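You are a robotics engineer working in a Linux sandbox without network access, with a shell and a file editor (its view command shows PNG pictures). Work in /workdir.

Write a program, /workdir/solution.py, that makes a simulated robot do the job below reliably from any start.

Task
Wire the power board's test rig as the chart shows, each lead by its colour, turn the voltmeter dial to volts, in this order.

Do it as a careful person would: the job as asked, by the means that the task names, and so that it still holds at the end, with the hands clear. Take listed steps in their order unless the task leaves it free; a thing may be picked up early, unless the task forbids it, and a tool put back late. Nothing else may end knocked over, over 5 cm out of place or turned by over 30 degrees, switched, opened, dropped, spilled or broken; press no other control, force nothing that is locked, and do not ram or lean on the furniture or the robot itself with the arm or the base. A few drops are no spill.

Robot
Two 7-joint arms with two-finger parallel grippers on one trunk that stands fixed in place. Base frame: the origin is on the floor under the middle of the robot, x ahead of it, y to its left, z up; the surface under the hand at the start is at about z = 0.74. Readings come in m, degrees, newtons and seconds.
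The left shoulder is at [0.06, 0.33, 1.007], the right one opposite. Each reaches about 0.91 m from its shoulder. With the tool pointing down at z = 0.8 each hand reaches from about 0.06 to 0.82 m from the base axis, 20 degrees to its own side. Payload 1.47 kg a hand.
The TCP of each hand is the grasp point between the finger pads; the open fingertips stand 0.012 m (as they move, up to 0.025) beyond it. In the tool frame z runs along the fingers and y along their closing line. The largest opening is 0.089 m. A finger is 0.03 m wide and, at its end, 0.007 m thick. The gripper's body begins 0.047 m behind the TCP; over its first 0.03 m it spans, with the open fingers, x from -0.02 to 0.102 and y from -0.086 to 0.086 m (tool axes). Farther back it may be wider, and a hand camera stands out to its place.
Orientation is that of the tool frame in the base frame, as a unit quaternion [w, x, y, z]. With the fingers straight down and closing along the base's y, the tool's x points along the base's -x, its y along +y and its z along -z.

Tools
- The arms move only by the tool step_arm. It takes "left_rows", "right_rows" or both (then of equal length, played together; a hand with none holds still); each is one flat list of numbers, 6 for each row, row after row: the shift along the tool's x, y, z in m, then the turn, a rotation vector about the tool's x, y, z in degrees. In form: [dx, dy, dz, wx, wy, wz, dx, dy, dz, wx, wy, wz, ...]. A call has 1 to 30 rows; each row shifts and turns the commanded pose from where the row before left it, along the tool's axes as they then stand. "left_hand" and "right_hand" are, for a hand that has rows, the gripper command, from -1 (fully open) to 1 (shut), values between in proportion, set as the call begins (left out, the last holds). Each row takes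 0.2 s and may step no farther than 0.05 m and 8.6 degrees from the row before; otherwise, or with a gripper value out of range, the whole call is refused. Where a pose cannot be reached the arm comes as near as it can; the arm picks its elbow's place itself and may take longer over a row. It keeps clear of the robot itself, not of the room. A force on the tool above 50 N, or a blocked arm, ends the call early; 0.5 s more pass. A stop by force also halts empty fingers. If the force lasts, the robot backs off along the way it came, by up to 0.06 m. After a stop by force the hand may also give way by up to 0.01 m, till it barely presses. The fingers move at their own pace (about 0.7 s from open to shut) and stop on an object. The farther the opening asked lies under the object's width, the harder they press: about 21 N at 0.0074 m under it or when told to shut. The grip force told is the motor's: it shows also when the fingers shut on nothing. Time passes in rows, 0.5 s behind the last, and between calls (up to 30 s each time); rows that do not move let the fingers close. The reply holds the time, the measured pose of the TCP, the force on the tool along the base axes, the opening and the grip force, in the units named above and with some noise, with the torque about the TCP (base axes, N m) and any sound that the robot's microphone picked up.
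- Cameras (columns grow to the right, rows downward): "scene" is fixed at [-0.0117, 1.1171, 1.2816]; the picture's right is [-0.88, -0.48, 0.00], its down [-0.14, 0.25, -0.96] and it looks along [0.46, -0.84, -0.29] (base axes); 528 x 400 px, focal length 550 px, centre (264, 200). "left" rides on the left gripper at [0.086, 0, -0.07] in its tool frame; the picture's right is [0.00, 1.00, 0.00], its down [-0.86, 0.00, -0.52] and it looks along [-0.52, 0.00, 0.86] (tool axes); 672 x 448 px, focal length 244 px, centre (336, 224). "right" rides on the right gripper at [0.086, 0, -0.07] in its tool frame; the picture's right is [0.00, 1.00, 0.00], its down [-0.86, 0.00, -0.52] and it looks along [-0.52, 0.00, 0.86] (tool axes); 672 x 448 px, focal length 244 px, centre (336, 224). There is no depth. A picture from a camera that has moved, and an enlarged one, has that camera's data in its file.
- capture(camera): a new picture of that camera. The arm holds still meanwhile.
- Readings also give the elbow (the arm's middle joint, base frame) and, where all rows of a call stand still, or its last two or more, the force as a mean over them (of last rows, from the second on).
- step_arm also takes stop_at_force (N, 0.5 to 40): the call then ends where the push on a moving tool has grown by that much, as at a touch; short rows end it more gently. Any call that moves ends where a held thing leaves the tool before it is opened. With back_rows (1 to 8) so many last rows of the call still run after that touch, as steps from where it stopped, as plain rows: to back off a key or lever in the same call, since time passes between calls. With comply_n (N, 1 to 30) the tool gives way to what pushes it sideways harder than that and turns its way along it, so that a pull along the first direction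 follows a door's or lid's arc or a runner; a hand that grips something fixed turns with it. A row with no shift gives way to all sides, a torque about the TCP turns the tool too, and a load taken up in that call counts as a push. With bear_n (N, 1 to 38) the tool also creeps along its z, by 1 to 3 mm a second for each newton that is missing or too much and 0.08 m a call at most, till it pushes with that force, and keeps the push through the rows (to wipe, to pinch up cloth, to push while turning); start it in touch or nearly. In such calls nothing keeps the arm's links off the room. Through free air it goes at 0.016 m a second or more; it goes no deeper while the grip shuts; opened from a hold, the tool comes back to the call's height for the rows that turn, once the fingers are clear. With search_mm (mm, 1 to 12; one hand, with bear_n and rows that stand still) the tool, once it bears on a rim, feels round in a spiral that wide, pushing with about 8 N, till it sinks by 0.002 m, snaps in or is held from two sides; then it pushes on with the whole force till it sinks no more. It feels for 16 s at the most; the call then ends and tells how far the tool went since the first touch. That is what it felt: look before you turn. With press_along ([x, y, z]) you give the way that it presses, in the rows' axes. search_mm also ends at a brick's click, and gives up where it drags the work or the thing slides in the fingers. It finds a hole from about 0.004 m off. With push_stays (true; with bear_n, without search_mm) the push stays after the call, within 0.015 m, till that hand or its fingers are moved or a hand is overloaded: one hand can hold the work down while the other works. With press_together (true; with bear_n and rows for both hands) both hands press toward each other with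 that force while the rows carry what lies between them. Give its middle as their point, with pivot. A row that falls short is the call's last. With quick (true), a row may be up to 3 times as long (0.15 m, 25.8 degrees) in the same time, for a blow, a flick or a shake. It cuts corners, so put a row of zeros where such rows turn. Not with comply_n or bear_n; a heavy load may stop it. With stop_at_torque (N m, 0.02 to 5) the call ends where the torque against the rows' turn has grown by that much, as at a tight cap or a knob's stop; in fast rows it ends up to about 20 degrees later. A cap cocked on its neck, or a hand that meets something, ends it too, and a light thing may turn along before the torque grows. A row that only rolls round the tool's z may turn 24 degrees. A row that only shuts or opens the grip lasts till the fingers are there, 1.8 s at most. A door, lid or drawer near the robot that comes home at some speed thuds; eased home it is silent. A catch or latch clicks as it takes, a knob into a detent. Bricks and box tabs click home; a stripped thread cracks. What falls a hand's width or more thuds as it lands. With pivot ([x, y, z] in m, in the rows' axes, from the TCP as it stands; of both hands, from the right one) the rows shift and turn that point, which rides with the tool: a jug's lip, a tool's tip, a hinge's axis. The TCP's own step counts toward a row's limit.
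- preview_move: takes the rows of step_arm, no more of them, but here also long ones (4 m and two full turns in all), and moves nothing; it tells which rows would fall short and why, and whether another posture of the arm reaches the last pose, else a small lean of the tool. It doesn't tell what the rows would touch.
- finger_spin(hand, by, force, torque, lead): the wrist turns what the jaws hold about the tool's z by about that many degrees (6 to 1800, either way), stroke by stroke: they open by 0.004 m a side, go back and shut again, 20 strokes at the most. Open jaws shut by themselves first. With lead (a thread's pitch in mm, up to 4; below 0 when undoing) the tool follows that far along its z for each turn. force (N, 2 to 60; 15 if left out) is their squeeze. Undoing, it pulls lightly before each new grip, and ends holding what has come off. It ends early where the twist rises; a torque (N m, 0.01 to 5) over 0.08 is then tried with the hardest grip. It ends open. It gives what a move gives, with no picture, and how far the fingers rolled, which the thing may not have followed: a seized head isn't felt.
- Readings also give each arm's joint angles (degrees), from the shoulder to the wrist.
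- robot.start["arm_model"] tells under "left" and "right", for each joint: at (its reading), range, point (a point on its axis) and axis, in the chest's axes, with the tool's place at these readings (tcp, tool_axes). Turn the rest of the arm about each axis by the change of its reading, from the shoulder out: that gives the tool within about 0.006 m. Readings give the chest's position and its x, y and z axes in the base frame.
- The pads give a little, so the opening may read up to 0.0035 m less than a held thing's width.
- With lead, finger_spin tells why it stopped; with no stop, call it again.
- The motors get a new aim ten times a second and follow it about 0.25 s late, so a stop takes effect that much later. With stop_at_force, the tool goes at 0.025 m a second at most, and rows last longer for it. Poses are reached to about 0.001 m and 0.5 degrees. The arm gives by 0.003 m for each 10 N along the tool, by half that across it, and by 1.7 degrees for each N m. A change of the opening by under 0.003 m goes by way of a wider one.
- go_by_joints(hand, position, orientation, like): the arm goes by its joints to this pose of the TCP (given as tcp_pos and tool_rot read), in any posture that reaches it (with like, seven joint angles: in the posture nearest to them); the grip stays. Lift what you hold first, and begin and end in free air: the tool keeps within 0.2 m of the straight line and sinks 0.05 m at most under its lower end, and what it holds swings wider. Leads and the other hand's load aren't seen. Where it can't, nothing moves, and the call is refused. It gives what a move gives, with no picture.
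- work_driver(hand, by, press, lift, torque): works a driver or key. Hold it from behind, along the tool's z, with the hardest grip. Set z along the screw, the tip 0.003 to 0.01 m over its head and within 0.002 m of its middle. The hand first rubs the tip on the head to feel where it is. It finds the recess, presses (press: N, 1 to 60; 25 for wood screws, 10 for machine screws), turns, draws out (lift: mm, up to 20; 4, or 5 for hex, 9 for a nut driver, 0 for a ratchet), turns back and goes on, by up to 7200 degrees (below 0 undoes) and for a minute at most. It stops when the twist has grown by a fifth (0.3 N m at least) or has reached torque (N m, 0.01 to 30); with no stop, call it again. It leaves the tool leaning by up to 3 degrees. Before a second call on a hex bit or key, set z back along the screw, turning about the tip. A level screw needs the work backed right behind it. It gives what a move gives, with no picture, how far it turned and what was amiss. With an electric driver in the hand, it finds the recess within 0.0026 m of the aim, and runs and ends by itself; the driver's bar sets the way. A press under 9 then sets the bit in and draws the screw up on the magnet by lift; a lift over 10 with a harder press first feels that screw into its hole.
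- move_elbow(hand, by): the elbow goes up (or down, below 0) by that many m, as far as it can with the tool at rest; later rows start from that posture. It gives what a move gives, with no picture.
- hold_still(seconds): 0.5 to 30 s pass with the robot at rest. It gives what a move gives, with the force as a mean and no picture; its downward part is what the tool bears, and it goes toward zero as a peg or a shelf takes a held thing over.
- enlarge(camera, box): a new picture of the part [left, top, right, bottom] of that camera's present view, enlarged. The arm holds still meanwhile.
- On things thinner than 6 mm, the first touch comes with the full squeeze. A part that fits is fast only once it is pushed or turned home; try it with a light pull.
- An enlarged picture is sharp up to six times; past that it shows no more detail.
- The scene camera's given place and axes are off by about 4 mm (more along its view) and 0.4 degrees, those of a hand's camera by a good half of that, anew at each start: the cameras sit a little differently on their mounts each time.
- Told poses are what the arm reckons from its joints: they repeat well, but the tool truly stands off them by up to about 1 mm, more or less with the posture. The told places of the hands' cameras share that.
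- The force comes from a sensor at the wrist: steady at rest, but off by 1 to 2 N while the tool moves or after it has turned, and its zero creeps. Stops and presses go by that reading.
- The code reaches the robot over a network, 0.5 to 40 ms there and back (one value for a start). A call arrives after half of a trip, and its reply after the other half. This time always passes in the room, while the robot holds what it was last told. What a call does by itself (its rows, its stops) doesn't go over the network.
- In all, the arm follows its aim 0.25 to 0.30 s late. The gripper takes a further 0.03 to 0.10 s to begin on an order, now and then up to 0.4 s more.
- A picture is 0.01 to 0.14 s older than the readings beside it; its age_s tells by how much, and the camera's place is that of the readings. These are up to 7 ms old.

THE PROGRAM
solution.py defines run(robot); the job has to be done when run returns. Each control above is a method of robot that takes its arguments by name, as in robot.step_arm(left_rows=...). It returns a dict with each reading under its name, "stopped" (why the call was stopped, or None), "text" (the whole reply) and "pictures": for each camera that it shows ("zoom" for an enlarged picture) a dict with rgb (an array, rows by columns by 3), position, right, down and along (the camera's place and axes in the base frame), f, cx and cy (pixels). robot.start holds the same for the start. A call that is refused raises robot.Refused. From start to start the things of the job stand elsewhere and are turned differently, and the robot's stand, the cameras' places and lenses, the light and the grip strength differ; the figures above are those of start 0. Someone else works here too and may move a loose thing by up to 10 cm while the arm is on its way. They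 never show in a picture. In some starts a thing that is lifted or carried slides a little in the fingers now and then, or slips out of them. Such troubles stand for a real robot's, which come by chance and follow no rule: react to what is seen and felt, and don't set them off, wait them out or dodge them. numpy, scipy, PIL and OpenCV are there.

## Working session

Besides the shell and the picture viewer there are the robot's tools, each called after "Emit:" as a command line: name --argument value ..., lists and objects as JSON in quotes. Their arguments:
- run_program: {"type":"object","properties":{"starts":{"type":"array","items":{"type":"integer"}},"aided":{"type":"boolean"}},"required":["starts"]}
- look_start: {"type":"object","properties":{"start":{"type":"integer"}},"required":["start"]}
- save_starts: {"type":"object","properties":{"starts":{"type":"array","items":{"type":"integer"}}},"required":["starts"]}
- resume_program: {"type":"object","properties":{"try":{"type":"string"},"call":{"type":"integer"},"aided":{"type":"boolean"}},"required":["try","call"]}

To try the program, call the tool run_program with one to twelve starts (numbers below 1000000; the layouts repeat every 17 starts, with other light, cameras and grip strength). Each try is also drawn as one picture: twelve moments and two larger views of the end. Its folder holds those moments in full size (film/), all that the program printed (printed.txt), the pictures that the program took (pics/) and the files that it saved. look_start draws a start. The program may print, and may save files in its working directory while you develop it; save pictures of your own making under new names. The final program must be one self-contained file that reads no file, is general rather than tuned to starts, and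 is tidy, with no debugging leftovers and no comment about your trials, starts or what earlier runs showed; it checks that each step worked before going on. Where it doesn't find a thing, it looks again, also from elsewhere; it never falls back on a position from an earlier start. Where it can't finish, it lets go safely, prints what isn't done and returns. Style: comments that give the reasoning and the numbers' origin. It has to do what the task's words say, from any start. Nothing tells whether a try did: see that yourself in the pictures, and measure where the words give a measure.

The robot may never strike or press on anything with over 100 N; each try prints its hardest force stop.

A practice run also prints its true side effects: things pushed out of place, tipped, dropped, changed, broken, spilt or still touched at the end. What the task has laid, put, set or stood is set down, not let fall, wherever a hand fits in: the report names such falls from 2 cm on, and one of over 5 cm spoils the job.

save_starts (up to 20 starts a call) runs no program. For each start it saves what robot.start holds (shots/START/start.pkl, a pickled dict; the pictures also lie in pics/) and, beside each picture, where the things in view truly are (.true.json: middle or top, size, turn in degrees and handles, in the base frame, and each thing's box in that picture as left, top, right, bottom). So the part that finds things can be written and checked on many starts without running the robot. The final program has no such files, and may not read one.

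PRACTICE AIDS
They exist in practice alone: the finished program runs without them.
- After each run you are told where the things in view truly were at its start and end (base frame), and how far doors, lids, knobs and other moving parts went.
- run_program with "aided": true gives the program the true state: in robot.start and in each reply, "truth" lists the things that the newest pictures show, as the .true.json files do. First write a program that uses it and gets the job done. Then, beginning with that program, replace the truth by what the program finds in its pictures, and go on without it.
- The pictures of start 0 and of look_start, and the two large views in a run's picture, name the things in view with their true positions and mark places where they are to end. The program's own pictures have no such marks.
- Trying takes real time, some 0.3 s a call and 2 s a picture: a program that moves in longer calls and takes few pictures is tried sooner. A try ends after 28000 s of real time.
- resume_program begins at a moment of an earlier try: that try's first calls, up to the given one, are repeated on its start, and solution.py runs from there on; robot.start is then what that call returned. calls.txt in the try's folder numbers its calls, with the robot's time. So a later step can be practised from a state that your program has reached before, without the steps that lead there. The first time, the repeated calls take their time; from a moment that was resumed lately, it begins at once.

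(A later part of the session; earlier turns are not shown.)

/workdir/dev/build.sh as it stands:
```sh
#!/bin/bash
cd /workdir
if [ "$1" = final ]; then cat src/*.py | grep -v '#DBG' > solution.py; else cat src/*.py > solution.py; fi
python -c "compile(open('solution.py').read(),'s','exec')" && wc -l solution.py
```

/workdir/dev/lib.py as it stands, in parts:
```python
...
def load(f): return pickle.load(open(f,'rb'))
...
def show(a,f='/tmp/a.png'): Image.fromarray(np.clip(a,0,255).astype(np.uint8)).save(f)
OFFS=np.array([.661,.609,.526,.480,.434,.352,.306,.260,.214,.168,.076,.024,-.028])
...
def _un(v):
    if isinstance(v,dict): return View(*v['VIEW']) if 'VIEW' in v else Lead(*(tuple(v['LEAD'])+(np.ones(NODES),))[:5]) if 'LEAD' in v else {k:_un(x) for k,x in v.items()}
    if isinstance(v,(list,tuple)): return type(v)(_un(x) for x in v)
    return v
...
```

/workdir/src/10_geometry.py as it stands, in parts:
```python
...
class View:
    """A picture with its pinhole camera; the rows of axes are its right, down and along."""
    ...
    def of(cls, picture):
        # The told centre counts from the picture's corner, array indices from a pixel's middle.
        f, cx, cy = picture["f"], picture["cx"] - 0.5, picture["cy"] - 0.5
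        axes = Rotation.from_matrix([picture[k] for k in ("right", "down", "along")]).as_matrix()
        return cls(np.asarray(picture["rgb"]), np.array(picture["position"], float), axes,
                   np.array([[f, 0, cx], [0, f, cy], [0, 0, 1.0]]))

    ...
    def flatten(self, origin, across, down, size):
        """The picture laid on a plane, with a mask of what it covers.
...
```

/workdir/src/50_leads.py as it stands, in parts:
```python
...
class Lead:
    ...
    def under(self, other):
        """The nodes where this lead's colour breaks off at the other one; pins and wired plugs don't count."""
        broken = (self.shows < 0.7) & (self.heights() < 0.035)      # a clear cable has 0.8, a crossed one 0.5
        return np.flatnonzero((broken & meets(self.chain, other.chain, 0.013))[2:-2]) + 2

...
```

View /workdir/runs/020_start55/film.png

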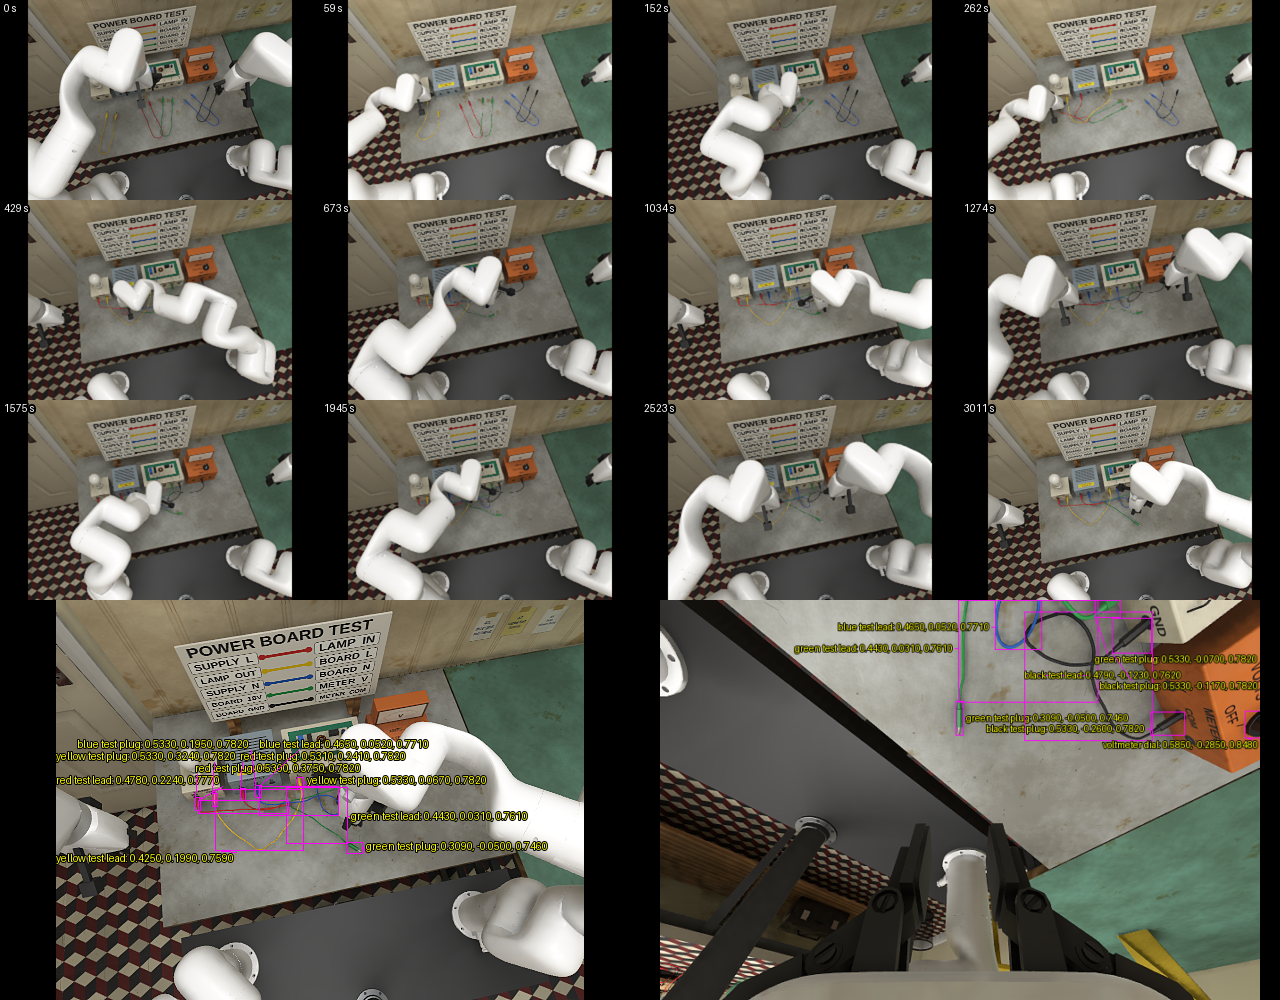

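```bash
cd /workdir && cp solution.py old/final_020.py && ls runs/020_start55 && ls runs/020_start55/pics | wc -l && ls runs/020_start55/pics | head -20 && head -c 1500 runs/020_start55/calls.txt && cat dev/seq.py dev/resume.py
```

```text
calls.txt
film
film.png
pics
printed.txt
solution.py
390
000_left.json
000_left.png
000_right.json
000_right.png
000_scene.json
000_scene.png
004_left.json
004_left.png
005_right.json
005_right.png
008_left.json
008_left.png
009_zoom.json
009_zoom.png
010_right.json
010_right.png
011_zoom.json
011_zoom.png
013_left.json
013_left.png
1 1.8 s go_by_joints
2 3.3 s go_by_joints
3 4.3 s step_arm
4 4.3 s capture
5 4.3 s capture
6 11.9 s step_arm
7 11.9 s capture
8 11.9 s enlarge
9 12.0 s capture
10 12.0 s enlarge
11 13.6 s step_arm
12 13.6 s capture
13 13.7 s enlarge
14 13.7 s capture
15 13.7 s enlarge
16 17.8 s step_arm
17 17.8 s enlarge
18 17.9 s enlarge
19 20.3 s step_arm
20 20.3 s enlarge
21 20.3 s enlarge
22 26.4 s step_arm
23 27.8 s step_arm
24 27.8 s enlarge
25 30.5 s preview_move
26 31.7 s step_arm
27 34.7 s step_arm
28 36.9 s step_arm
29 37.7 s step_arm
30 38.9 s step_arm
31 44.7 s step_arm
32 46.4 s step_arm
33 48.6 s step_arm
34 53.2 s step_arm
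35 54.2 s step_arm
36 55.4 s step_arm
37 56.4 s step_arm
38 58.6 s step_arm
39 66.5 s step_arm
40 68.6 s step_arm
41 68.7 s enlarge
42 68.7 s enlarge
43 74.1 s step_arm
44 75.5 s step_arm
45 75.5 s enlarge
46 78.2 s preview_move
47 79.6 s step_arm
48 82.5 s step_arm
49 85.0 s step_arm
50 85.7 s step_arm
51 86.7 s step_arm
52 97.3 s step_arm
53 99.1 s step_arm
54 101.2 s step_arm
55 105.3 s step_arm
56 106.3 s step_arm
57 107.5 s step_arm
58 108.5 s step_arm
59 110.7 s step_arm
60 118.5 s step_arm
61 120.7 s step_arm
62 120.7 s enlarge
63 120.8 s enlarge
64 126.7 s step_arm
65 128.1 s step_arm
66 128.1 s enlarge
67 130.8 s preview_move
68 131.9 s step_arm
69 134.9 s step_arm
70 137.3 s step_arm
71 138.1 s step_arm
72 139.0 s step_arm
73 151.7 s step_arm
74 153.4 s step_arm
75 154.6 s step_arm
76 155.8 s step_arm
77 158.0 s step_arm
78 162.6 s step_arm
79 163.6# seq.py run first last : surveys with traced chains (thin), the op and what was foreseen (dashed)
exec(open('dev/lib.py').read())
run,a,b=sys.argv[1],int(sys.argv[2]),int(sys.argv[3]); sc=float(sys.argv[4]) if len(sys.argv)>4 else .5
fs=sorted(glob.glob(f'runs/{run}/k*.pkl')); R=kept(f'{run}/k*_rig'); ims=[]
def flatmap(views,h):
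    out=None
    for v in views:
        f,seen=v.flatten(np.r_[0.03,0.65,h+.004],-Y*.001,-X*.001,(1300,420)); f=f/np.median(f[seen],0)*150
        if out is None: out=f*seen[...,None]
        else: m=seen.copy(); m[:,:650]=False; out[m]=f[m]
    return np.clip(out,0,255).astype(np.uint8).copy()
px=lambda p:np.round((np.array([0.03,.65])-p)[...,::-1]*1000*8).astype(np.int32)
for i,f in enumerate(fs):
    n=int(f.split('/')[-1][1:4])
    if not(a<=n<=b and 'survey' in f): continue
    K=_un(load(f)); im=flatmap(K['views'],K['table'])
    for l in K['leads']: cv2.polylines(im,[px(l.chain)],False,(255,255,255),1,cv2.LINE_AA,3)
    for g in fs[i+1:i+3]:
        if 'survey' in g: break
        O=_un(load(g))
        if 'shift' in g:
            for p in O['foreseen']: cv2.circle(im,tuple(map(int,px(p))),20,(255,0,255),-1,cv2.LINE_AA,3)
            cv2.arrowedLine(im,tuple(map(int,px(O['place']))),tuple(map(int,px(O['way'][-1,:2]))),(0,255,255),2,cv2.LINE_AA,3)
        if 'wire' in g: cv2.arrowedLine(im,tuple(map(int,px(O['lead'].chain[3]))),tuple(map(int,px(R['sockets'][O['socket'],:2]))),(0,255,255),2,cv2.LINE_AA,3,.05)
    im=cv2.resize(im[:,200:1150],None,fx=sc,fy=sc,interpolation=cv2.INTER_AREA); cv2.putText(im,str(n),(3,im.shape[0]-5),0,.6,(255,255,0),2); ims.append(im)
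c=3 if sc<=.5 else 2 if sc<=.75 else 1
while len(ims)%c: ims.append(ims[0]*0)
show(np.vstack([np.hstack(ims[i:i+c]) for i in range(0,len(ims),c)]))
# resume.py run : build solution.py with the rig of that run injected (practice only)
import os; os.system('sh dev/build.sh')
exec(open('dev/lib.py').read())
R=kept(sys.argv[1]+'/k*_rig'); A=lambda v:f'np.array({np.asarray(v).tolist()})'
open('solution.py','a').write(f'''
def _rig(self):
    b=self.body; b.calibrate()
    b.mounts["left"].error={A(R['errors']['left'])}; b.mounts["right"].error={A(R['errors']['right'])}
    b.origin={A(R['origin'])}; b.axes={A(R['axes'])}; self.sockets={A(R['sockets'])}
    self.level=self.sockets[:,2].mean(); self.table=self.level-SOCKET_HEIGHT; self.entered=dict.fromkeys([0,1,2,3,5,6,8,9,10,11],True)
Job.find_rig=_rig
Job.read_wiring=lambda self: dict(red=(2,0),yellow=(1,5),green=(8,10),blue=(3,6),black=(9,11))
Job.turn_dial=lambda self: None
''')
```

```bash
cd /workdir && cat dev/lib.py && cat runs/020_start55/pics/020_zoom.json && cat > dev/fseq.py <<'EOF'
# fseq.py run first last scale : surveys of a run without debug files, flattened in the base frame
exec(open('dev/lib.py').read())
import json
run,a,b=sys.argv[1],int(sys.argv[2]),int(sys.argv[3]); sc=float(sys.argv[4]); x0=float(sys.argv[5]); y0=float(sys.argv[6]); w=int(sys.argv[7]); h=int(sys.argv[8])
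calls=[l.split() for l in open(f'runs/{run}/calls.txt')]
pairs=[(int(p[0]),int(q[0]),p[1]) for p,q in zip(calls,calls[1:]) if p[-1]==q[-1]=='enlarge'][1:]
def view(n):
    j=json.load(open(f'runs/{run}/pics/{n:03d}_zoom.json')); j['rgb']=cv2.imread(f'runs/{run}/pics/{n:03d}_zoom.png')[...,::-1]
    return View.of(j)
ims=[]
for k,(p,q,t) in enumerate(pairs):
    if not a<=k<=b: continue
    out=None
    for v in (view(p),view(q)):
        f,seen=v.flatten(np.r_[x0,y0,.744],-Y*.001,-X*.001,(w,h)); f=f/np.median(f[seen],0)*150
        if out is None: out=f*seen[...,None]
        else: m=seen.copy(); m[:,:int((y0-.05)*1000)]=False; out[m]=f[m]
    im=cv2.resize(np.clip(out,0,255).astype(np.uint8),None,fx=sc,fy=sc,interpolation=cv2.INTER_AREA); cv2.putText(im,f'{k} c{p} {t}',(3,im.shape[0]-5),0,.5,(255,255,0),1); ims.append(im)
c=max(1,int(1500//ims[0].shape[1]))
while len(ims)%c: ims.append(ims[0]*0)
show(np.vstack([np.hstack(ims[i:i+c]) for i in range(0,len(ims),c)])); print(len(pairs))
EOF
export OMP_NUM_THREADS=1; python dev/fseq.py 020_start55 0 14 0.55 0.58 0.48 880 380
```

```text
import sys,pickle,time,re,glob,json
from PIL import Image
def load(f): return pickle.load(open(f,'rb'))
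for _f in sorted(glob.glob('/workdir/src/*.py')): exec(compile(open(_f).read(),_f,'exec'))
S7=[0,2,3,5,6,8,10,11,13,15]
def toolview(pic,h):
    a=np.array([[0,1,0],[-.8560,0,-.5170],[-.5170,0,.8560]])
    v=View.of(pic); return View(v.rgb,np.array([0.086,0.0003,-0.0704] if h=='l' else [0.0854,0.0004,-0.0696]),Rotation.from_matrix(a).as_matrix(),v.lens)
def cal7(s,h): return Mount([toolview(load(f'runs/007_start{s}/{n}{h}.pkl')[0],h) for n in 'ABCK'])
def show(a,f='/tmp/a.png'): Image.fromarray(np.clip(a,0,255).astype(np.uint8)).save(f)
OFFS=np.array([.661,.609,.526,.480,.434,.352,.306,.260,.214,.168,.076,.024,-.028])
def dial_of(s): return np.array([t for t in json.load(open(f'/workdir/shots/{s%17}/pics/000_scene.true.json'))['things']+json.load(open(f'/workdir/shots/{s%17}/pics/000_right.true.json'))['things'] if 'dial' in t['name']][0]['centre'])
PAL=np.array([[230,40,40],[240,210,0],[30,170,60],[50,100,230],[0,0,0],[90,90,90],[225,225,225]],np.uint8)
def draw(table,leads,extra=(),scale=1):
    im=PAL[table.labels].copy(); im=(im*0.5+112).astype(np.uint8)
    im=cv2.resize(im,None,fx=scale,fy=scale,interpolation=cv2.INTER_NEAREST)
    def px(p): return np.round(((map_pixels(p)[...,::-1]+.5)*scale-.5)*8).astype(np.int32)
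    for l in list(leads)+list(extra):
        if l is None: continue
        c=tuple(int(x) for x in PAL[COLOURS.index(l.colour)]*0.8)
        cv2.polylines(im,[px(l.chain)],False,c,1,cv2.LINE_AA,3)
        for k in (0,-1): cv2.circle(im,tuple(int(x) for x in px(l.chain[k])),20,(255,0,255) if l.found[k] else (0,255,255),-1,cv2.LINE_AA,3)
    return im
SOCK=np.array([[0,f-.3165,0.782] for f in OFFS])
def _un(v):
    if isinstance(v,dict): return View(*v['VIEW']) if 'VIEW' in v else Lead(*(tuple(v['LEAD'])+(np.ones(NODES),))[:5]) if 'LEAD' in v else {k:_un(x) for k,x in v.items()}
    if isinstance(v,(list,tuple)): return type(v)(_un(x) for x in v)
    return v
def kept(pat,i=0): return _un(load(sorted(glob.glob('/workdir/runs/'+pat+'.pkl'))[i]))
def note(*a): print(*a)
def keep(*a,**k): pass
{"position": [0.2879, -0.0962, 1.1421], "right": [-0.0031, 1.0, -0.0058], "down": [0.0739, 0.0059, 0.9973], "along": [0.9973, 0.0027, -0.0739], "f": 465.4, "cx": 205.6, "cy": 312.5, "age_s": 0.082}Traceback (most recent call last):
  File "/workdir/dev/fseq.py", line 14, in <module>
    for v in (view(p),view(q)):
                      ~~~~^^^
  File "/workdir/dev/fseq.py", line 8, in view
    j=json.load(open(f'runs/{run}/pics/{n:03d}_zoom.json')); j['rgb']=cv2.imread(f'runs/{run}/pics/{n:03d}_zoom.png')[...,::-1]
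                ~~~~^^^^^^^^^^^^^^^^^^^^^^^^^^^^^^^^^^^^^^
FileNotFoundError: [Errno 2] No such file or directory: 'runs/020_start55/pics/021_zoom.json'
```

```bash
cd /workdir && ls runs/020_start55/pics | grep png | tr '\n' ' ' | cut -c1-900; grep enlarge runs/020_start55/calls.txt | awk '{printf "%s ", $1}' | cut -c1-400
```

```text
000_left.png 000_right.png 000_scene.png 004_left.png 005_right.png 008_left.png 009_zoom.png 010_right.png 011_zoom.png 013_left.png 014_zoom.png 015_right.png 016_zoom.png 019_zoom.png 020_zoom.png 022_zoom.png 023_zoom.png 027_zoom.png 050_zoom.png 051_zoom.png 055_zoom.png 077_zoom.png 078_zoom.png 082_zoom.png 1009_zoom.png 1010_zoom.png 1013_zoom.png 1031_zoom.png 1032_zoom.png 1035_zoom.png 1055_zoom.png 1056_zoom.png 105_zoom.png 1061_zoom.png 106_zoom.png 1079_zoom.png 1080_zoom.png 1083_zoom.png 1101_zoom.png 1102_zoom.png 1106_zoom.png 1126_zoom.png 1127_zoom.png 112_zoom.png 1131_zoom.png 1150_zoom.png 1151_zoom.png 1154_zoom.png 1173_zoom.png 1174_zoom.png 1178_zoom.png 1196_zoom.png 1197_zoom.png 1201_zoom.png 1221_zoom.png 1222_zoom.png 1225_zoom.png 1243_zoom.png 1244_zoom.png 1247_zoom.png 1265_zoom.png 1266_zoom.png 1269_zoom.png 1288_zoom.png 1289_zoom.png 1292_zoom.pn
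8 10 13 15 17 18 20 21 24 41 42 45 62 63 66 85 86 91 108 109 113 130 131 135 155 156 159 177 178 181 200 201 204 222 223 228 247 248 252 270 271 274 291 292 295 314 315 318 336 337 341 358 359 363 383 384 388 406 407 410 427 428 432 450 451 455 474 475 478 498 499 503 520 521 525 542 543 547 565 566 569 587 588 592 609 610 613 630 631 635 652 653 657 676 677 680 698 699 704 721 722 727 744 745 748
```

```bash
cd /workdir && python - <<'EOF'
s=open('dev/fseq.py').read()
s=s.replace("def view(n):\n","zs=sorted(int(f.split('/')[-1].split('_')[0]) for f in glob.glob(f'runs/{run}/pics/*_zoom.png')); zn=dict(zip([int(c[0]) for c in calls if c[-1]=='enlarge'],zs))\ndef view(n):\n    n=zn[n]\n")
open('dev/fseq.py','w').write(s)
EOF
export OMP_NUM_THREADS=1; python dev/fseq.py 020_start55 0 14 0.55 0.58 0.48 880 380
```

```text
60
```

View /tmp/a.png

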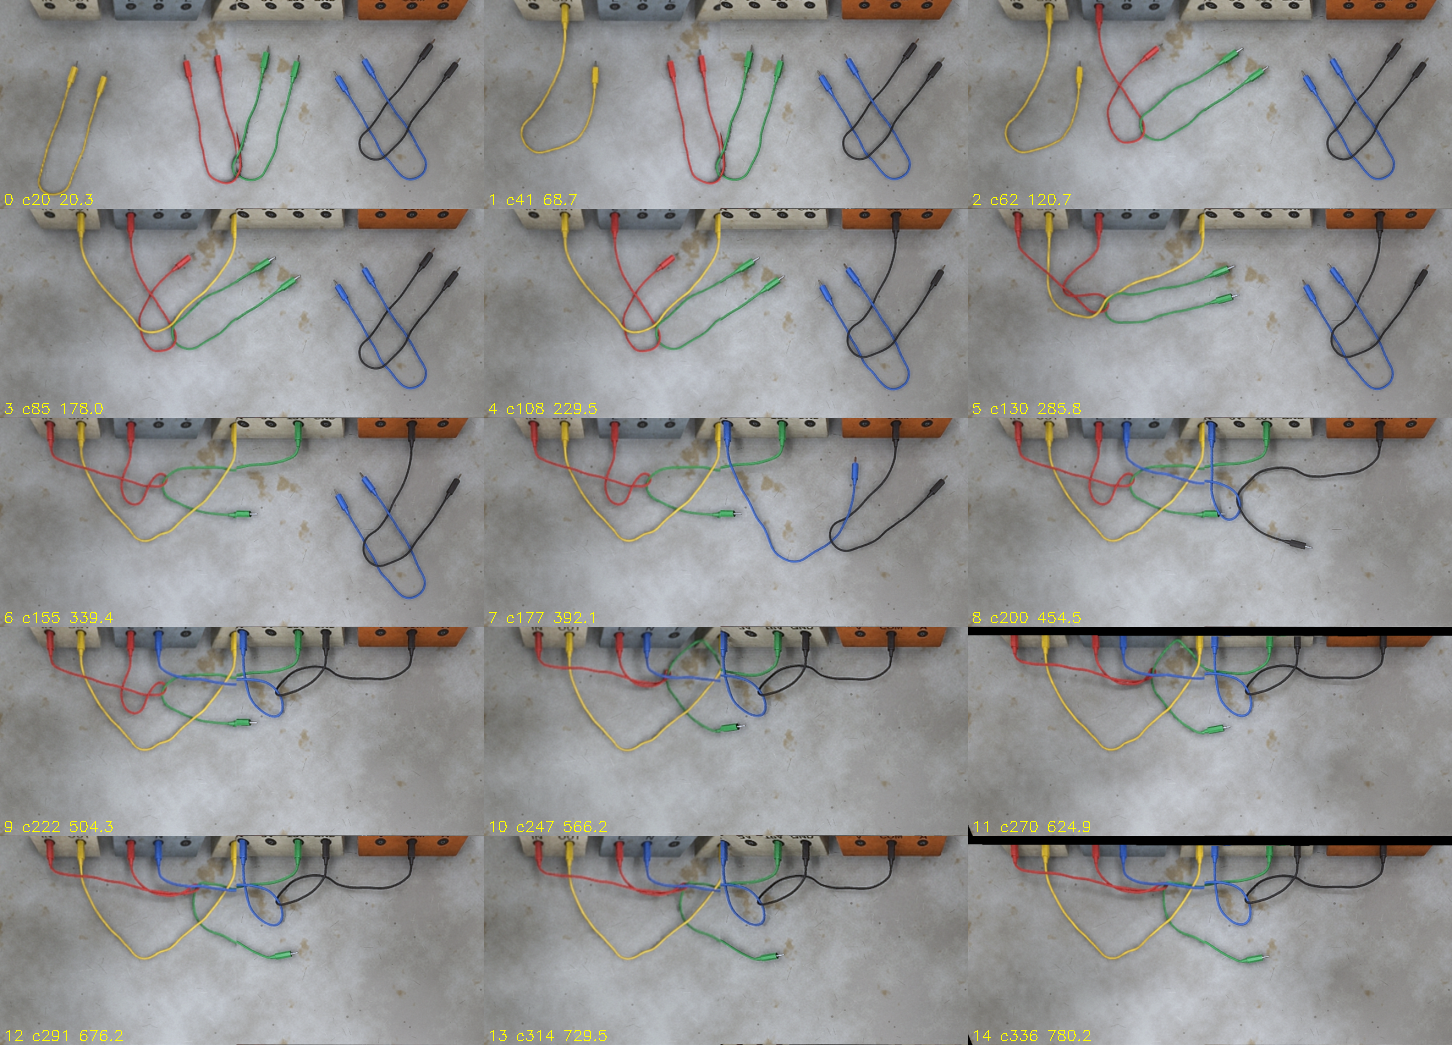

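```bash
cd /workdir && export OMP_NUM_THREADS=1; python dev/fseq.py 020_start55 15 59 0.36 0.58 0.46 780 340 && cp /tmp/a.png /tmp/b.png; python dev/fseq.py 020_start55 0 2 2.0 0.40 0.26 240 220; cp /tmp/a.png /tmp/c.png; python dev/seq.py 019_start38 0 22 0.5
```

```text
60
60
```

View /tmp/b.png

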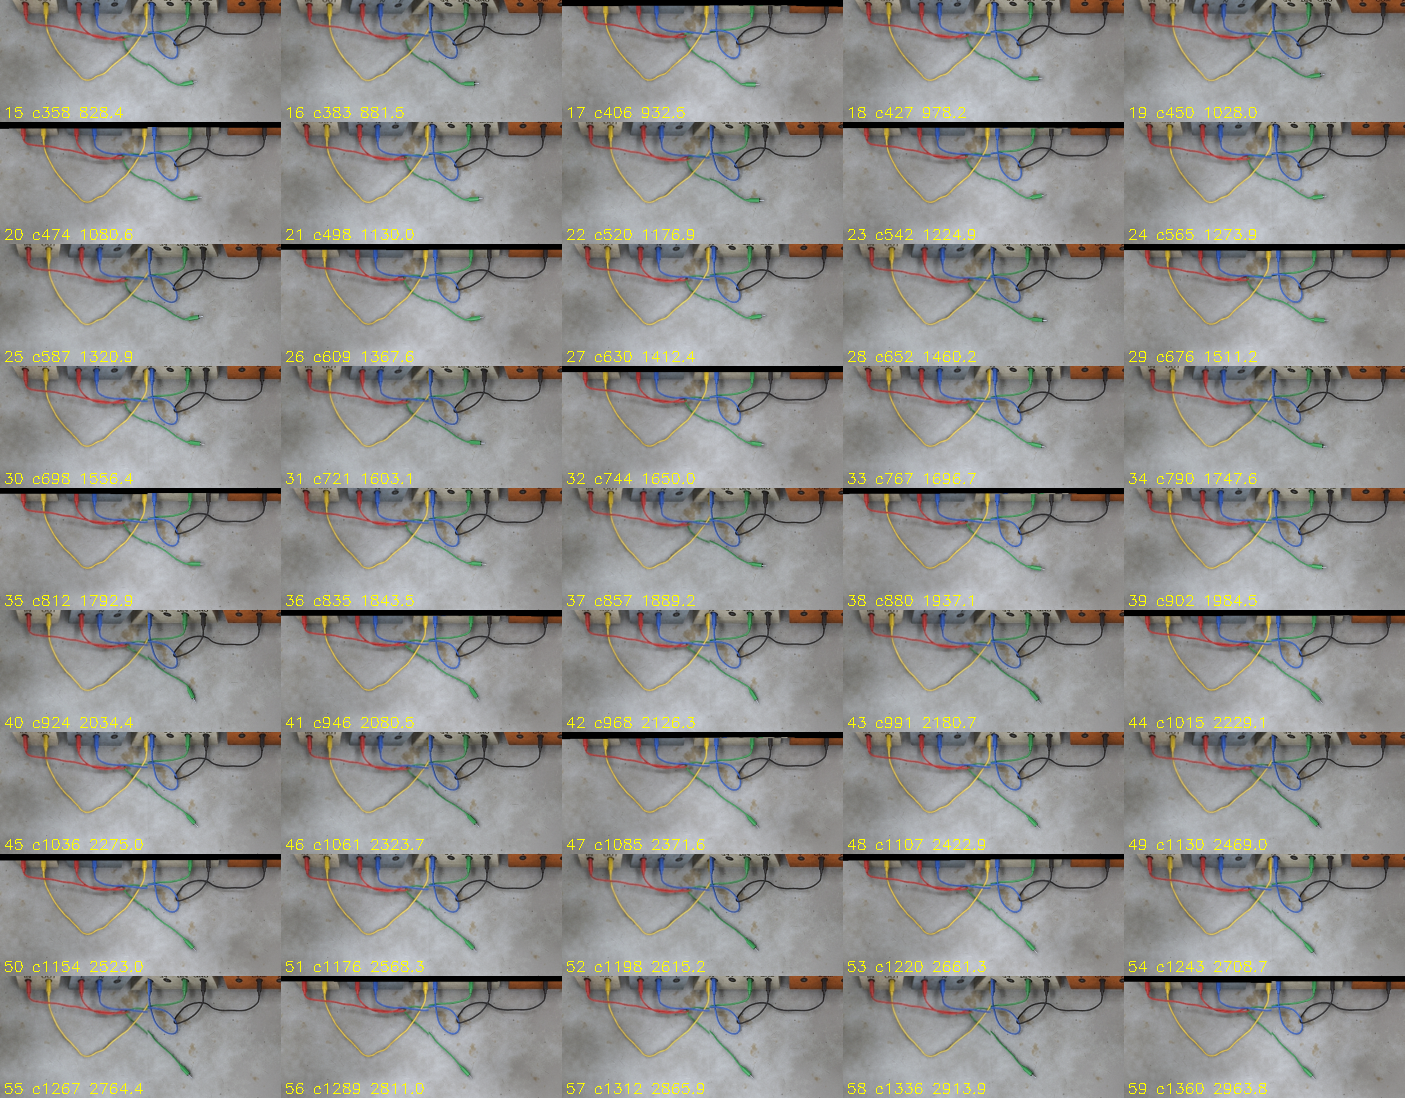

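View /tmp/c.png

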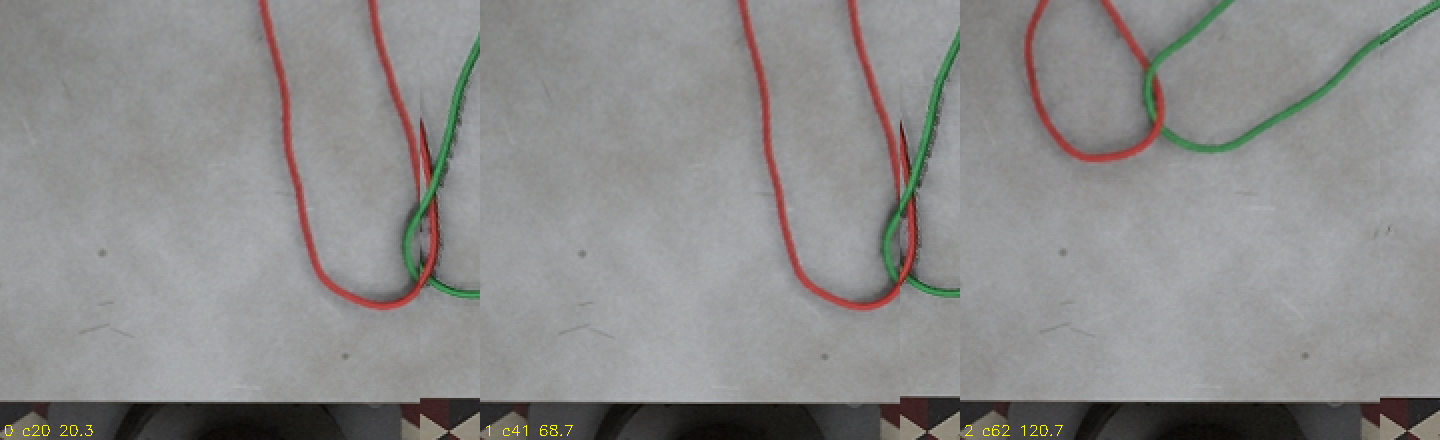

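View /tmp/a.png

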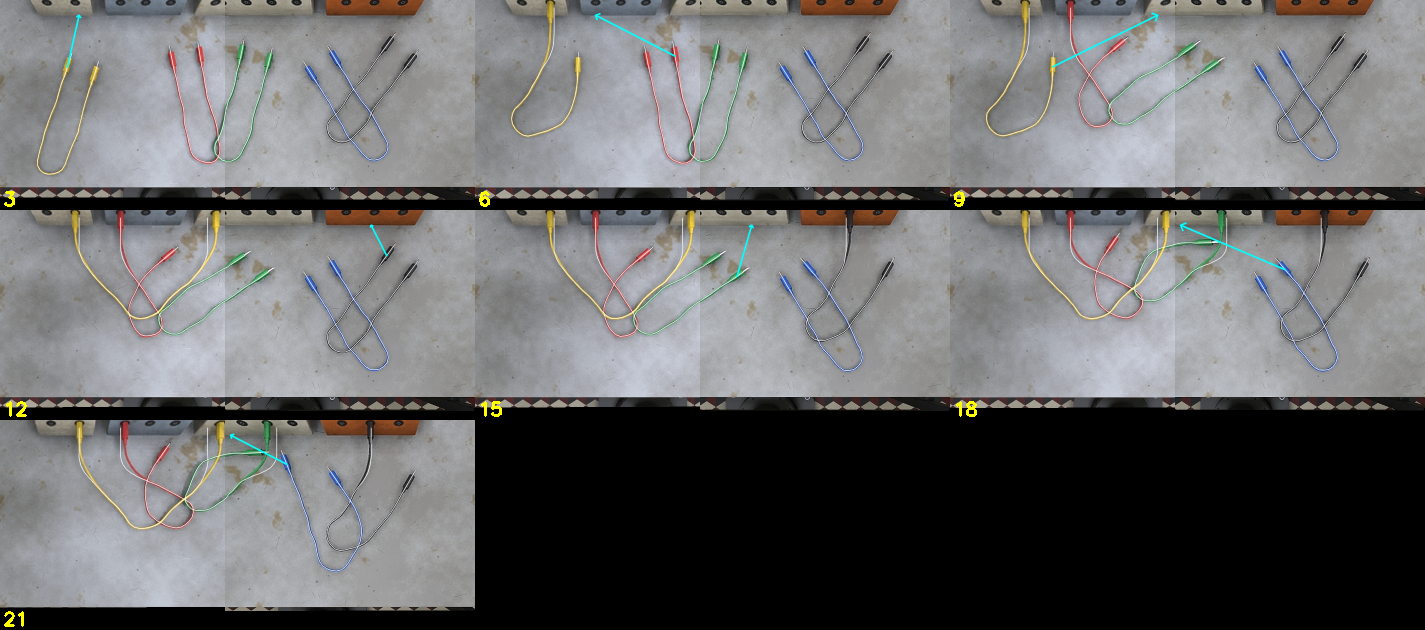

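```bash
cd /workdir && export OMP_NUM_THREADS=1; ls -d runs/*_start4 runs/*_start21 runs/*_start38; python dev/seq.py 019_start38 21 70 0.5; grep -n "WIRE\|SHIFT\|FAIL" runs/019_start38/log.txt | cut -c1-120; for r in runs/*_start4 runs/*_start21; do echo $r; cat $r/printed.txt | tail -2 | cut -c1-200; done
```

```text
runs/009_start4
runs/012_start21
runs/019_start38
20:WIRE yellow 1 left [-0.115  0.319] -18 0.02
51:WIRE red 2 left [-0.094  0.048] 9 0.03
78:WIRE yellow 5 left [-0.115  0.245] -2 0.02
108:WIRE black 11 right [-0.07  -0.316] -36 0.03
138:WIRE green 8 right [-0.106 -0.069] -55 0.04
167:WIRE blue 6 right [-0.098 -0.228] 40 0.03
185:  FAIL not plugged in
202:WIRE blue 6 right [-0.069 -0.128] 22 0.04
231:WIRE red 0 left [-0.05   0.134] -35 1.03
233:SHIFT red 22 left [-185.   97.] 90 [-227.   96.   93.] -0.73
261:WIRE blue 3 right [-0.077 -0.226] -21 0.03
292:WIRE red 0 left [-0.094  0.166] -9 1.02
294:SHIFT red 21 left [-209.   85.] 95 [-243.  273.  162.] -0.84
319:WIRE red 0 left [-0.135  0.267] 4 0.06
349:WIRE black 9 right [-0.199 -0.134] -107 0.05
379:WIRE green 10 left [-0.04   0.183] 3 1.18
381:SHIFT green 23 left [-162.   87.] 104 [-247. -107.  120.] -1.7
407:WIRE green 10 left [-0.182  0.06 ] 57 0.04
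runs/009_start4
13 {'red': (2, 0), 'yellow': (1, 5), 'green': (8, 10), 'blue': (3, 6), 'black': (9, 11)}
[ 0.5841 -0.2843  0.8607] 150.0 90.9
runs/012_start21
```

View /tmp/a.png

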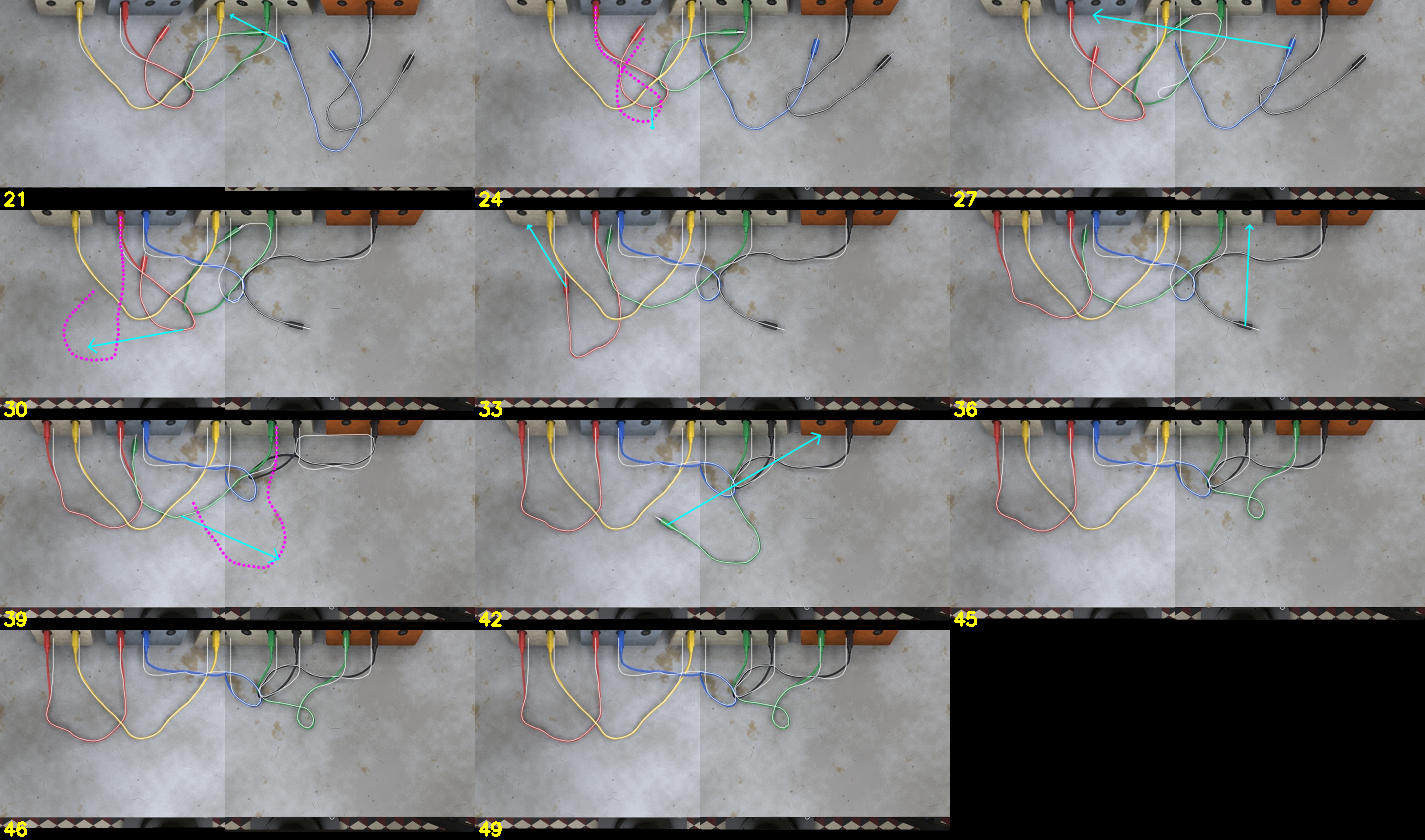

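```bash
cd /workdir && cat > dev/t25.py <<'EOF'
exec(open('dev/lib.py').read())
W=dict(red=(2,0),yellow=(1,5),green=(8,10),blue=(3,6),black=(9,11))
for run in sorted(glob.glob('runs/01[689]_*')):
    out=[]
    for f in sorted(glob.glob(run+'/k*_survey.pkl')):
        L=_un(load(f)['leads']); n=f.split('/')[-1][1:4]
        for a,b in itertools.combinations(L,2):
            span=abs(OFFS[list(W[a.colour])].sum()-OFFS[list(W[b.colour])].sum())
            if span>0.65 and (None in a.homes or None in b.homes):
                u,v=a.under(b),b.under(a)
                if len(u) and len(v): out.append(f'   {n} {a.colour}{a.homes}{u.tolist()} {np.round(a.shows[u],2).tolist()} {b.colour}{b.homes}{v.tolist()} {np.round(b.shows[v],2).tolist()}')
    print(run, int(run.split('start')[1])%17); print('\n'.join(out)) if out else None
EOF
export OMP_NUM_THREADS=1; python dev/t25.py 2>&1 | sed 's/0\.\([0-9][0-9]\)[0-9]*/.\1/g' | cut -c1-200
```

```text
runs/016_start26 9
runs/016_start27 10
runs/016_start28 11
   003 red(None, None)[17, 18] [.34, .37] green(None, None)[38, 39, 40, 41] [.20, .28, .49, .28]
   006 red(None, None)[17, 18] [.25, .31] green(None, None)[38, 39, 40, 41] [.30, .34, .37, .34]
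   009 red(None, None)[17, 18] [.40, .34] green(8, None)[23, 24] [.47, .20]
   012 red(None, None)[35, 36] [.33, .37] green(8, None)[23, 24] [.43, .18]
   015 red(0, None)[38, 39, 40] [.50, .11, .63] green(8, None)[22, 23, 24, 25, 26] [.28, .11, .28, 0.5, 0.5]
   018 red(0, None)[40, 41, 42, 43, 44] [.10, .05, 0.5, 0.5, 0.5] green(8, None)[25, 26, 27, 28, 29, 30] [.38, 0.5, 0.5, 0.5, 0.5, 0.5]
   021 red(0, None)[40, 41, 42] [.14, .23, 0.5] green(8, None)[25, 26, 29, 30] [.33, .05, 0.5, .58]
   024 red(0, None)[40, 41, 42, 43, 44] [.11, .14, 0.5, 0.5, 0.5] green(8, None)[25, 26, 27, 28, 29, 30] [.38, .03, .46, 0.5, .47, .47]
runs/016_start29 12
runs/016_start30 13
   003 red(None, None)[20, 21, 22] [.15, .14, .14] green(None, None)[14, 18, 19] [.56, .31, .28]
   006 red(None, None)[20, 21, 22] [.14, .18, .12] green(None, None)[18, 19] [.23, .23]
   009 red(None, None)[20, 21, 22] [.15, .17, .14] green(None, None)[18, 19] [.28, .33]
   012 red(0, None)[41, 42, 43] [.09, .11, .34] green(None, None)[8, 9, 10] [.09, .11, .07]
   015 red(2, 0)[13, 14, 15, 16] [.02, .31, .11, .15] green(None, None)[41, 42, 43, 44, 47, 48] [.28, .30, 0.0, .07, .12, .23]
   018 red(2, 0)[13, 14, 15] [.05, .07, .49] green(10, None)[43, 44, 47, 48] [.23, .17, .56, .61]
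   021 red(2, 0)[13, 14, 15, 16] [.03, .02, .40, .49] green(10, None)[42, 43, 44, 46, 47] [.57, .07, .07, .00, .00]
runs/016_start31 14
runs/016_start32 15
runs/016_start33 16
   012 red(None, None)[5, 6] [.28, .34] green(10, None)[39, 40] [.49, .34]
   015 red(None, None)[47, 48, 49] [.55, .34, .34] green(10, None)[40, 41] [.52, .34]
   018 red(0, None)[48, 49] [.37, .37] green(10, None)[40, 41] [.37, .38]
runs/018_start28 11
   003 red(None, None)[17, 18] [.44, .43] green(None, None)[38, 39, 40, 41] [.10, .10, .10, .47]
   006 red(None, None)[17] [.33] green(None, None)[38, 39, 40, 41] [.15, .15, .25, .31]
   009 red(None, None)[43, 44, 45] [.20, .20, .52] green(10, None)[39, 40, 41] [.15, .37, .34]
   012 red(None, None)[43, 44, 45] [.20, .18, .60] green(10, None)[38, 39, 40, 41] [.67, .18, .21, .15]
   015 red(None, None)[11, 12, 13, 14, 15] [.14, .14, .44, .38, .27] green(8, 10)[15, 16, 17] [.11, .40, .20]
   018 red(0, None)[43, 44] [.40, .33] green(8, 10)[14, 15, 16, 17] [.20, .18, .27, .37]
runs/018_start33 16
   003 red(None, None)[36, 37] [.46, .27] green(None, None)[24, 25] [.68, .68]
   012 red(None, None)[47, 48] [.23, .25] green(10, None)[39, 40] [.49, .34]
   015 red(0, None)[48] [.57] green(10, None)[40, 41, 42] [.54, .34, .47]
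   018 red(0, None)[48, 49] [.51, .60] green(10, None)[40, 41, 42] [.61, .37, .47]
runs/018_start34 0
runs/018_start35 1
   006 yellow(5, None)[27, 28] [.66, .66] green(None, None)[12, 13, 14, 15] [.51, .41, .46, .58]
runs/019_start36 2
   003 red(None, None)[37, 38] [.11, .11] green(None, None)[30, 31, 32] [.37, .18, .18]
   006 red(2, None)[38] [.21] green(None, None)[29, 31, 32, 33] [.60, .47, .15, .23]
   009 red(2, None)[37, 38] [.52, .14] green(None, None)[31, 32, 33] [.61, .17, .14]
   012 red(2, None)[38] [.10] green(None, None)[31, 32, 33] [.40, .14, .12]
   015 red(2, 0)[27, 28] [.27, .12] green(None, None)[24, 25, 26, 27] [.63, .21, .15, .60]
   015 yellow(1, None)[49, 50] [.52, .61] green(None, None)[26, 27] [.15, .60]
   018 red(2, 0)[22, 23] [.15, .15] green(8, None)[31, 32, 33, 34] [.68, .03, .18, .14]
   021 red(2, 0)[22, 23] [.20, .10] green(8, None)[31, 32, 33, 34] [.60, .03, .09, .09]
   024 red(2, 0)[22, 23] [.25, .18] green(8, None)[32, 33, 34] [.02, .25, .20]
runs/019_start37 3
runs/019_start38 4
   003 red(None, None)[32, 33] [.34, .20] green(None, None)[25] [.37]
   006 red(None, None)[20, 21] [.25, .23] green(None, None)[25, 26] [.27, .68]
   009 red(2, None)[23, 24] [.37, .21] green(None, None)[23, 25, 26] [.68, .25, .23]
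   012 red(2, None)[23, 24] [.37, .10] green(None, None)[25, 26] [.15, .31]
   015 red(2, None)[23, 24] [.31, .30] green(None, None)[25, 26] [.23, .38]
   018 red(2, None)[22, 23, 24] [.68, .18, .18] green(8, None)[27, 28, 30, 31] [.21, .21, .21, .21]
   021 red(2, None)[22, 23, 24] [0.5, .03, .51] green(8, None)[27, 28, 30, 31] [.18, .18, .30, .40]
   024 red(2, None)[22, 23, 24] [.61, .28, .27] green(8, None)[27, 28, 30, 31] [.27, .28, .34, .34]
   033 red(2, None)[13, 14, 15, 16] [.05, .15, .17, .23] green(8, None)[38, 39, 40, 43, 44] [.11, .15, .56, .46, .56]
   036 red(2, 0)[13, 14, 15] [.07, .17, .25] green(8, None)[38, 39, 40, 44] [.20, .18, .58, 0.5]
   039 red(2, 0)[13, 14, 15] [.01, .25, .18] green(8, None)[38, 39] [.14, .14]
runs/019_start39 5
runs/019_start40 6
   003 red(None, None)[21, 22, 36, 37] [.21, .63, .09, .05] green(None, None)[6, 39, 40, 41, 42] [.34, .36, .30, .23, .28]
   006 red(None, None)[21, 22, 36, 37] [.20, .61, .10, .11] green(None, None)[6, 39, 40, 41, 42] [.61, .57, .27, .28, .28]
runs/019_start41 7
   006 yellow(5, None)[9] [.12] green(None, None)[51] [.41]
runs/019_start42 8
runs/019_start43 9
runs/019_start44 10
runs/019_start45 11
   003 red(None, None)[35, 36] [.33, .56] green(None, None)[12, 13, 14, 15] [.21, .18, .07, .03]
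   006 red(None, None)[17, 18] [.31, .31] green(None, None)[38, 39, 40, 41] [.14, .14, .10, .14]
   009 red(None, None)[43, 44, 45] [.18, .18, .52] green(10, None)[38, 39, 40, 41, 42] [.68, .07, .21, .14, .14]
   012 red(None, None)[43, 44, 45] [.28, .05, .34] green(10, None)[37, 38, 39, 40, 41, 42] [.68, .46, .20, .37, .15, .30]
   015 red(None, None)[38, 39, 40, 41, 42, 43] [.18, .15, .28, .43, .21, .25] green(8, 10)[14, 15, 16, 17, 18, 22, 23] [.14, .11, .46, .31, .43, .30, .43]
   018 red(0, None)[44] [.34] green(8, 10)[13, 14, 15, 16, 17] [.05, .00, .46, .03, .05]
runs/019_start46 12
runs/019_start47 13
   003 red(None, None)[20, 21, 22] [.10, .10, .10] green(None, None)[34, 35, 39, 40] [.25, .25, .31, .50]
   006 red(None, None)[20, 21, 22] [.10, .20, .25] green(None, None)[34, 35, 39, 40] [.30, .30, .36, .62]
   009 red(None, None)[20, 21, 22] [.11, .10, .09] green(None, None)[34, 35] [.23, .28]
   012 red(0, None)[41, 42, 43] [.03, .18, .50] green(None, None)[43, 44, 45] [.20, .20, .23]
   015 red(2, 0)[13, 14, 15] [.07, .14, .01] green(None, None)[41, 42, 43, 44, 47, 48] [.11, .11, .33, .09, .23, .11]
   018 red(2, 0)[13, 14, 15, 16] [.11, .05, .62, .67] green(10, None)[43, 44, 47, 48] [.18, .18, .51, .58]
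```

```bash
cd /workdir && export OMP_NUM_THREADS=1; python dev/seq.py 019_start36 0 36 0.5; cp /tmp/a.png /tmp/b.png; grep -n "WIRE\|SHIFT\|FAIL" runs/019_start36/log.txt | cut -c1-120; python dev/seq.py 019_start47 0 26 0.5; cp /tmp/a.png /tmp/c.png; python dev/seq.py 019_start45 0 26 0.5; python - <<'EOF'
from PIL import Image
a,b=Image.open('/tmp/c.png'),Image.open('/tmp/a.png'); o=Image.new('RGB',(a.width,a.height+b.height)); o.paste(a,(0,0)); o.paste(b,(0,a.height)); o.save('/tmp/a.png')
EOF
```

```text
20:WIRE red 2 left [-0.098  0.152] -7 0.02
47:WIRE black 11 right [-0.152 -0.24 ] 17 0.02
76:WIRE yellow 1 left [-0.131  0.303] -22 0.02
105:WIRE red 0 left [-0.11   0.094] 0 0.02
134:WIRE green 8 right [-0.113  0.017] -71 0.05
163:WIRE blue 3 right [-0.066 -0.206] -32 0.03
193:WIRE black 9 left [-0.198 -0.162] 87 0.05
225:WIRE green 10 right [-0.033  0.016] -105 1.06
227:SHIFT green 25 left [-89.  93.] 84 [-211.  -62.  108.] -0.92
253:WIRE green 10 left [-0.161  0.136] 63 0.04
260:  FAIL not there or not free
270:WIRE green 10 left [-0.161  0.135] 63 0.58
272:SHIFT green 18 left [-234.   10.] 71 [-191. -221.   53.] -1.7
299:WIRE green 10 left [-0.14  -0.078] 75 0.06
328:WIRE yellow 5 left [-0.138  0.228] -27 2.03
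330:SHIFT yellow 12 left [-203.  270.] 138 [-298.  242.  112.] -0.74
357:WIRE blue 6 right [-0.106 -0.071] -60 0.04
387:WIRE yellow 5 right [-0.257  0.164] -90 0.06
```

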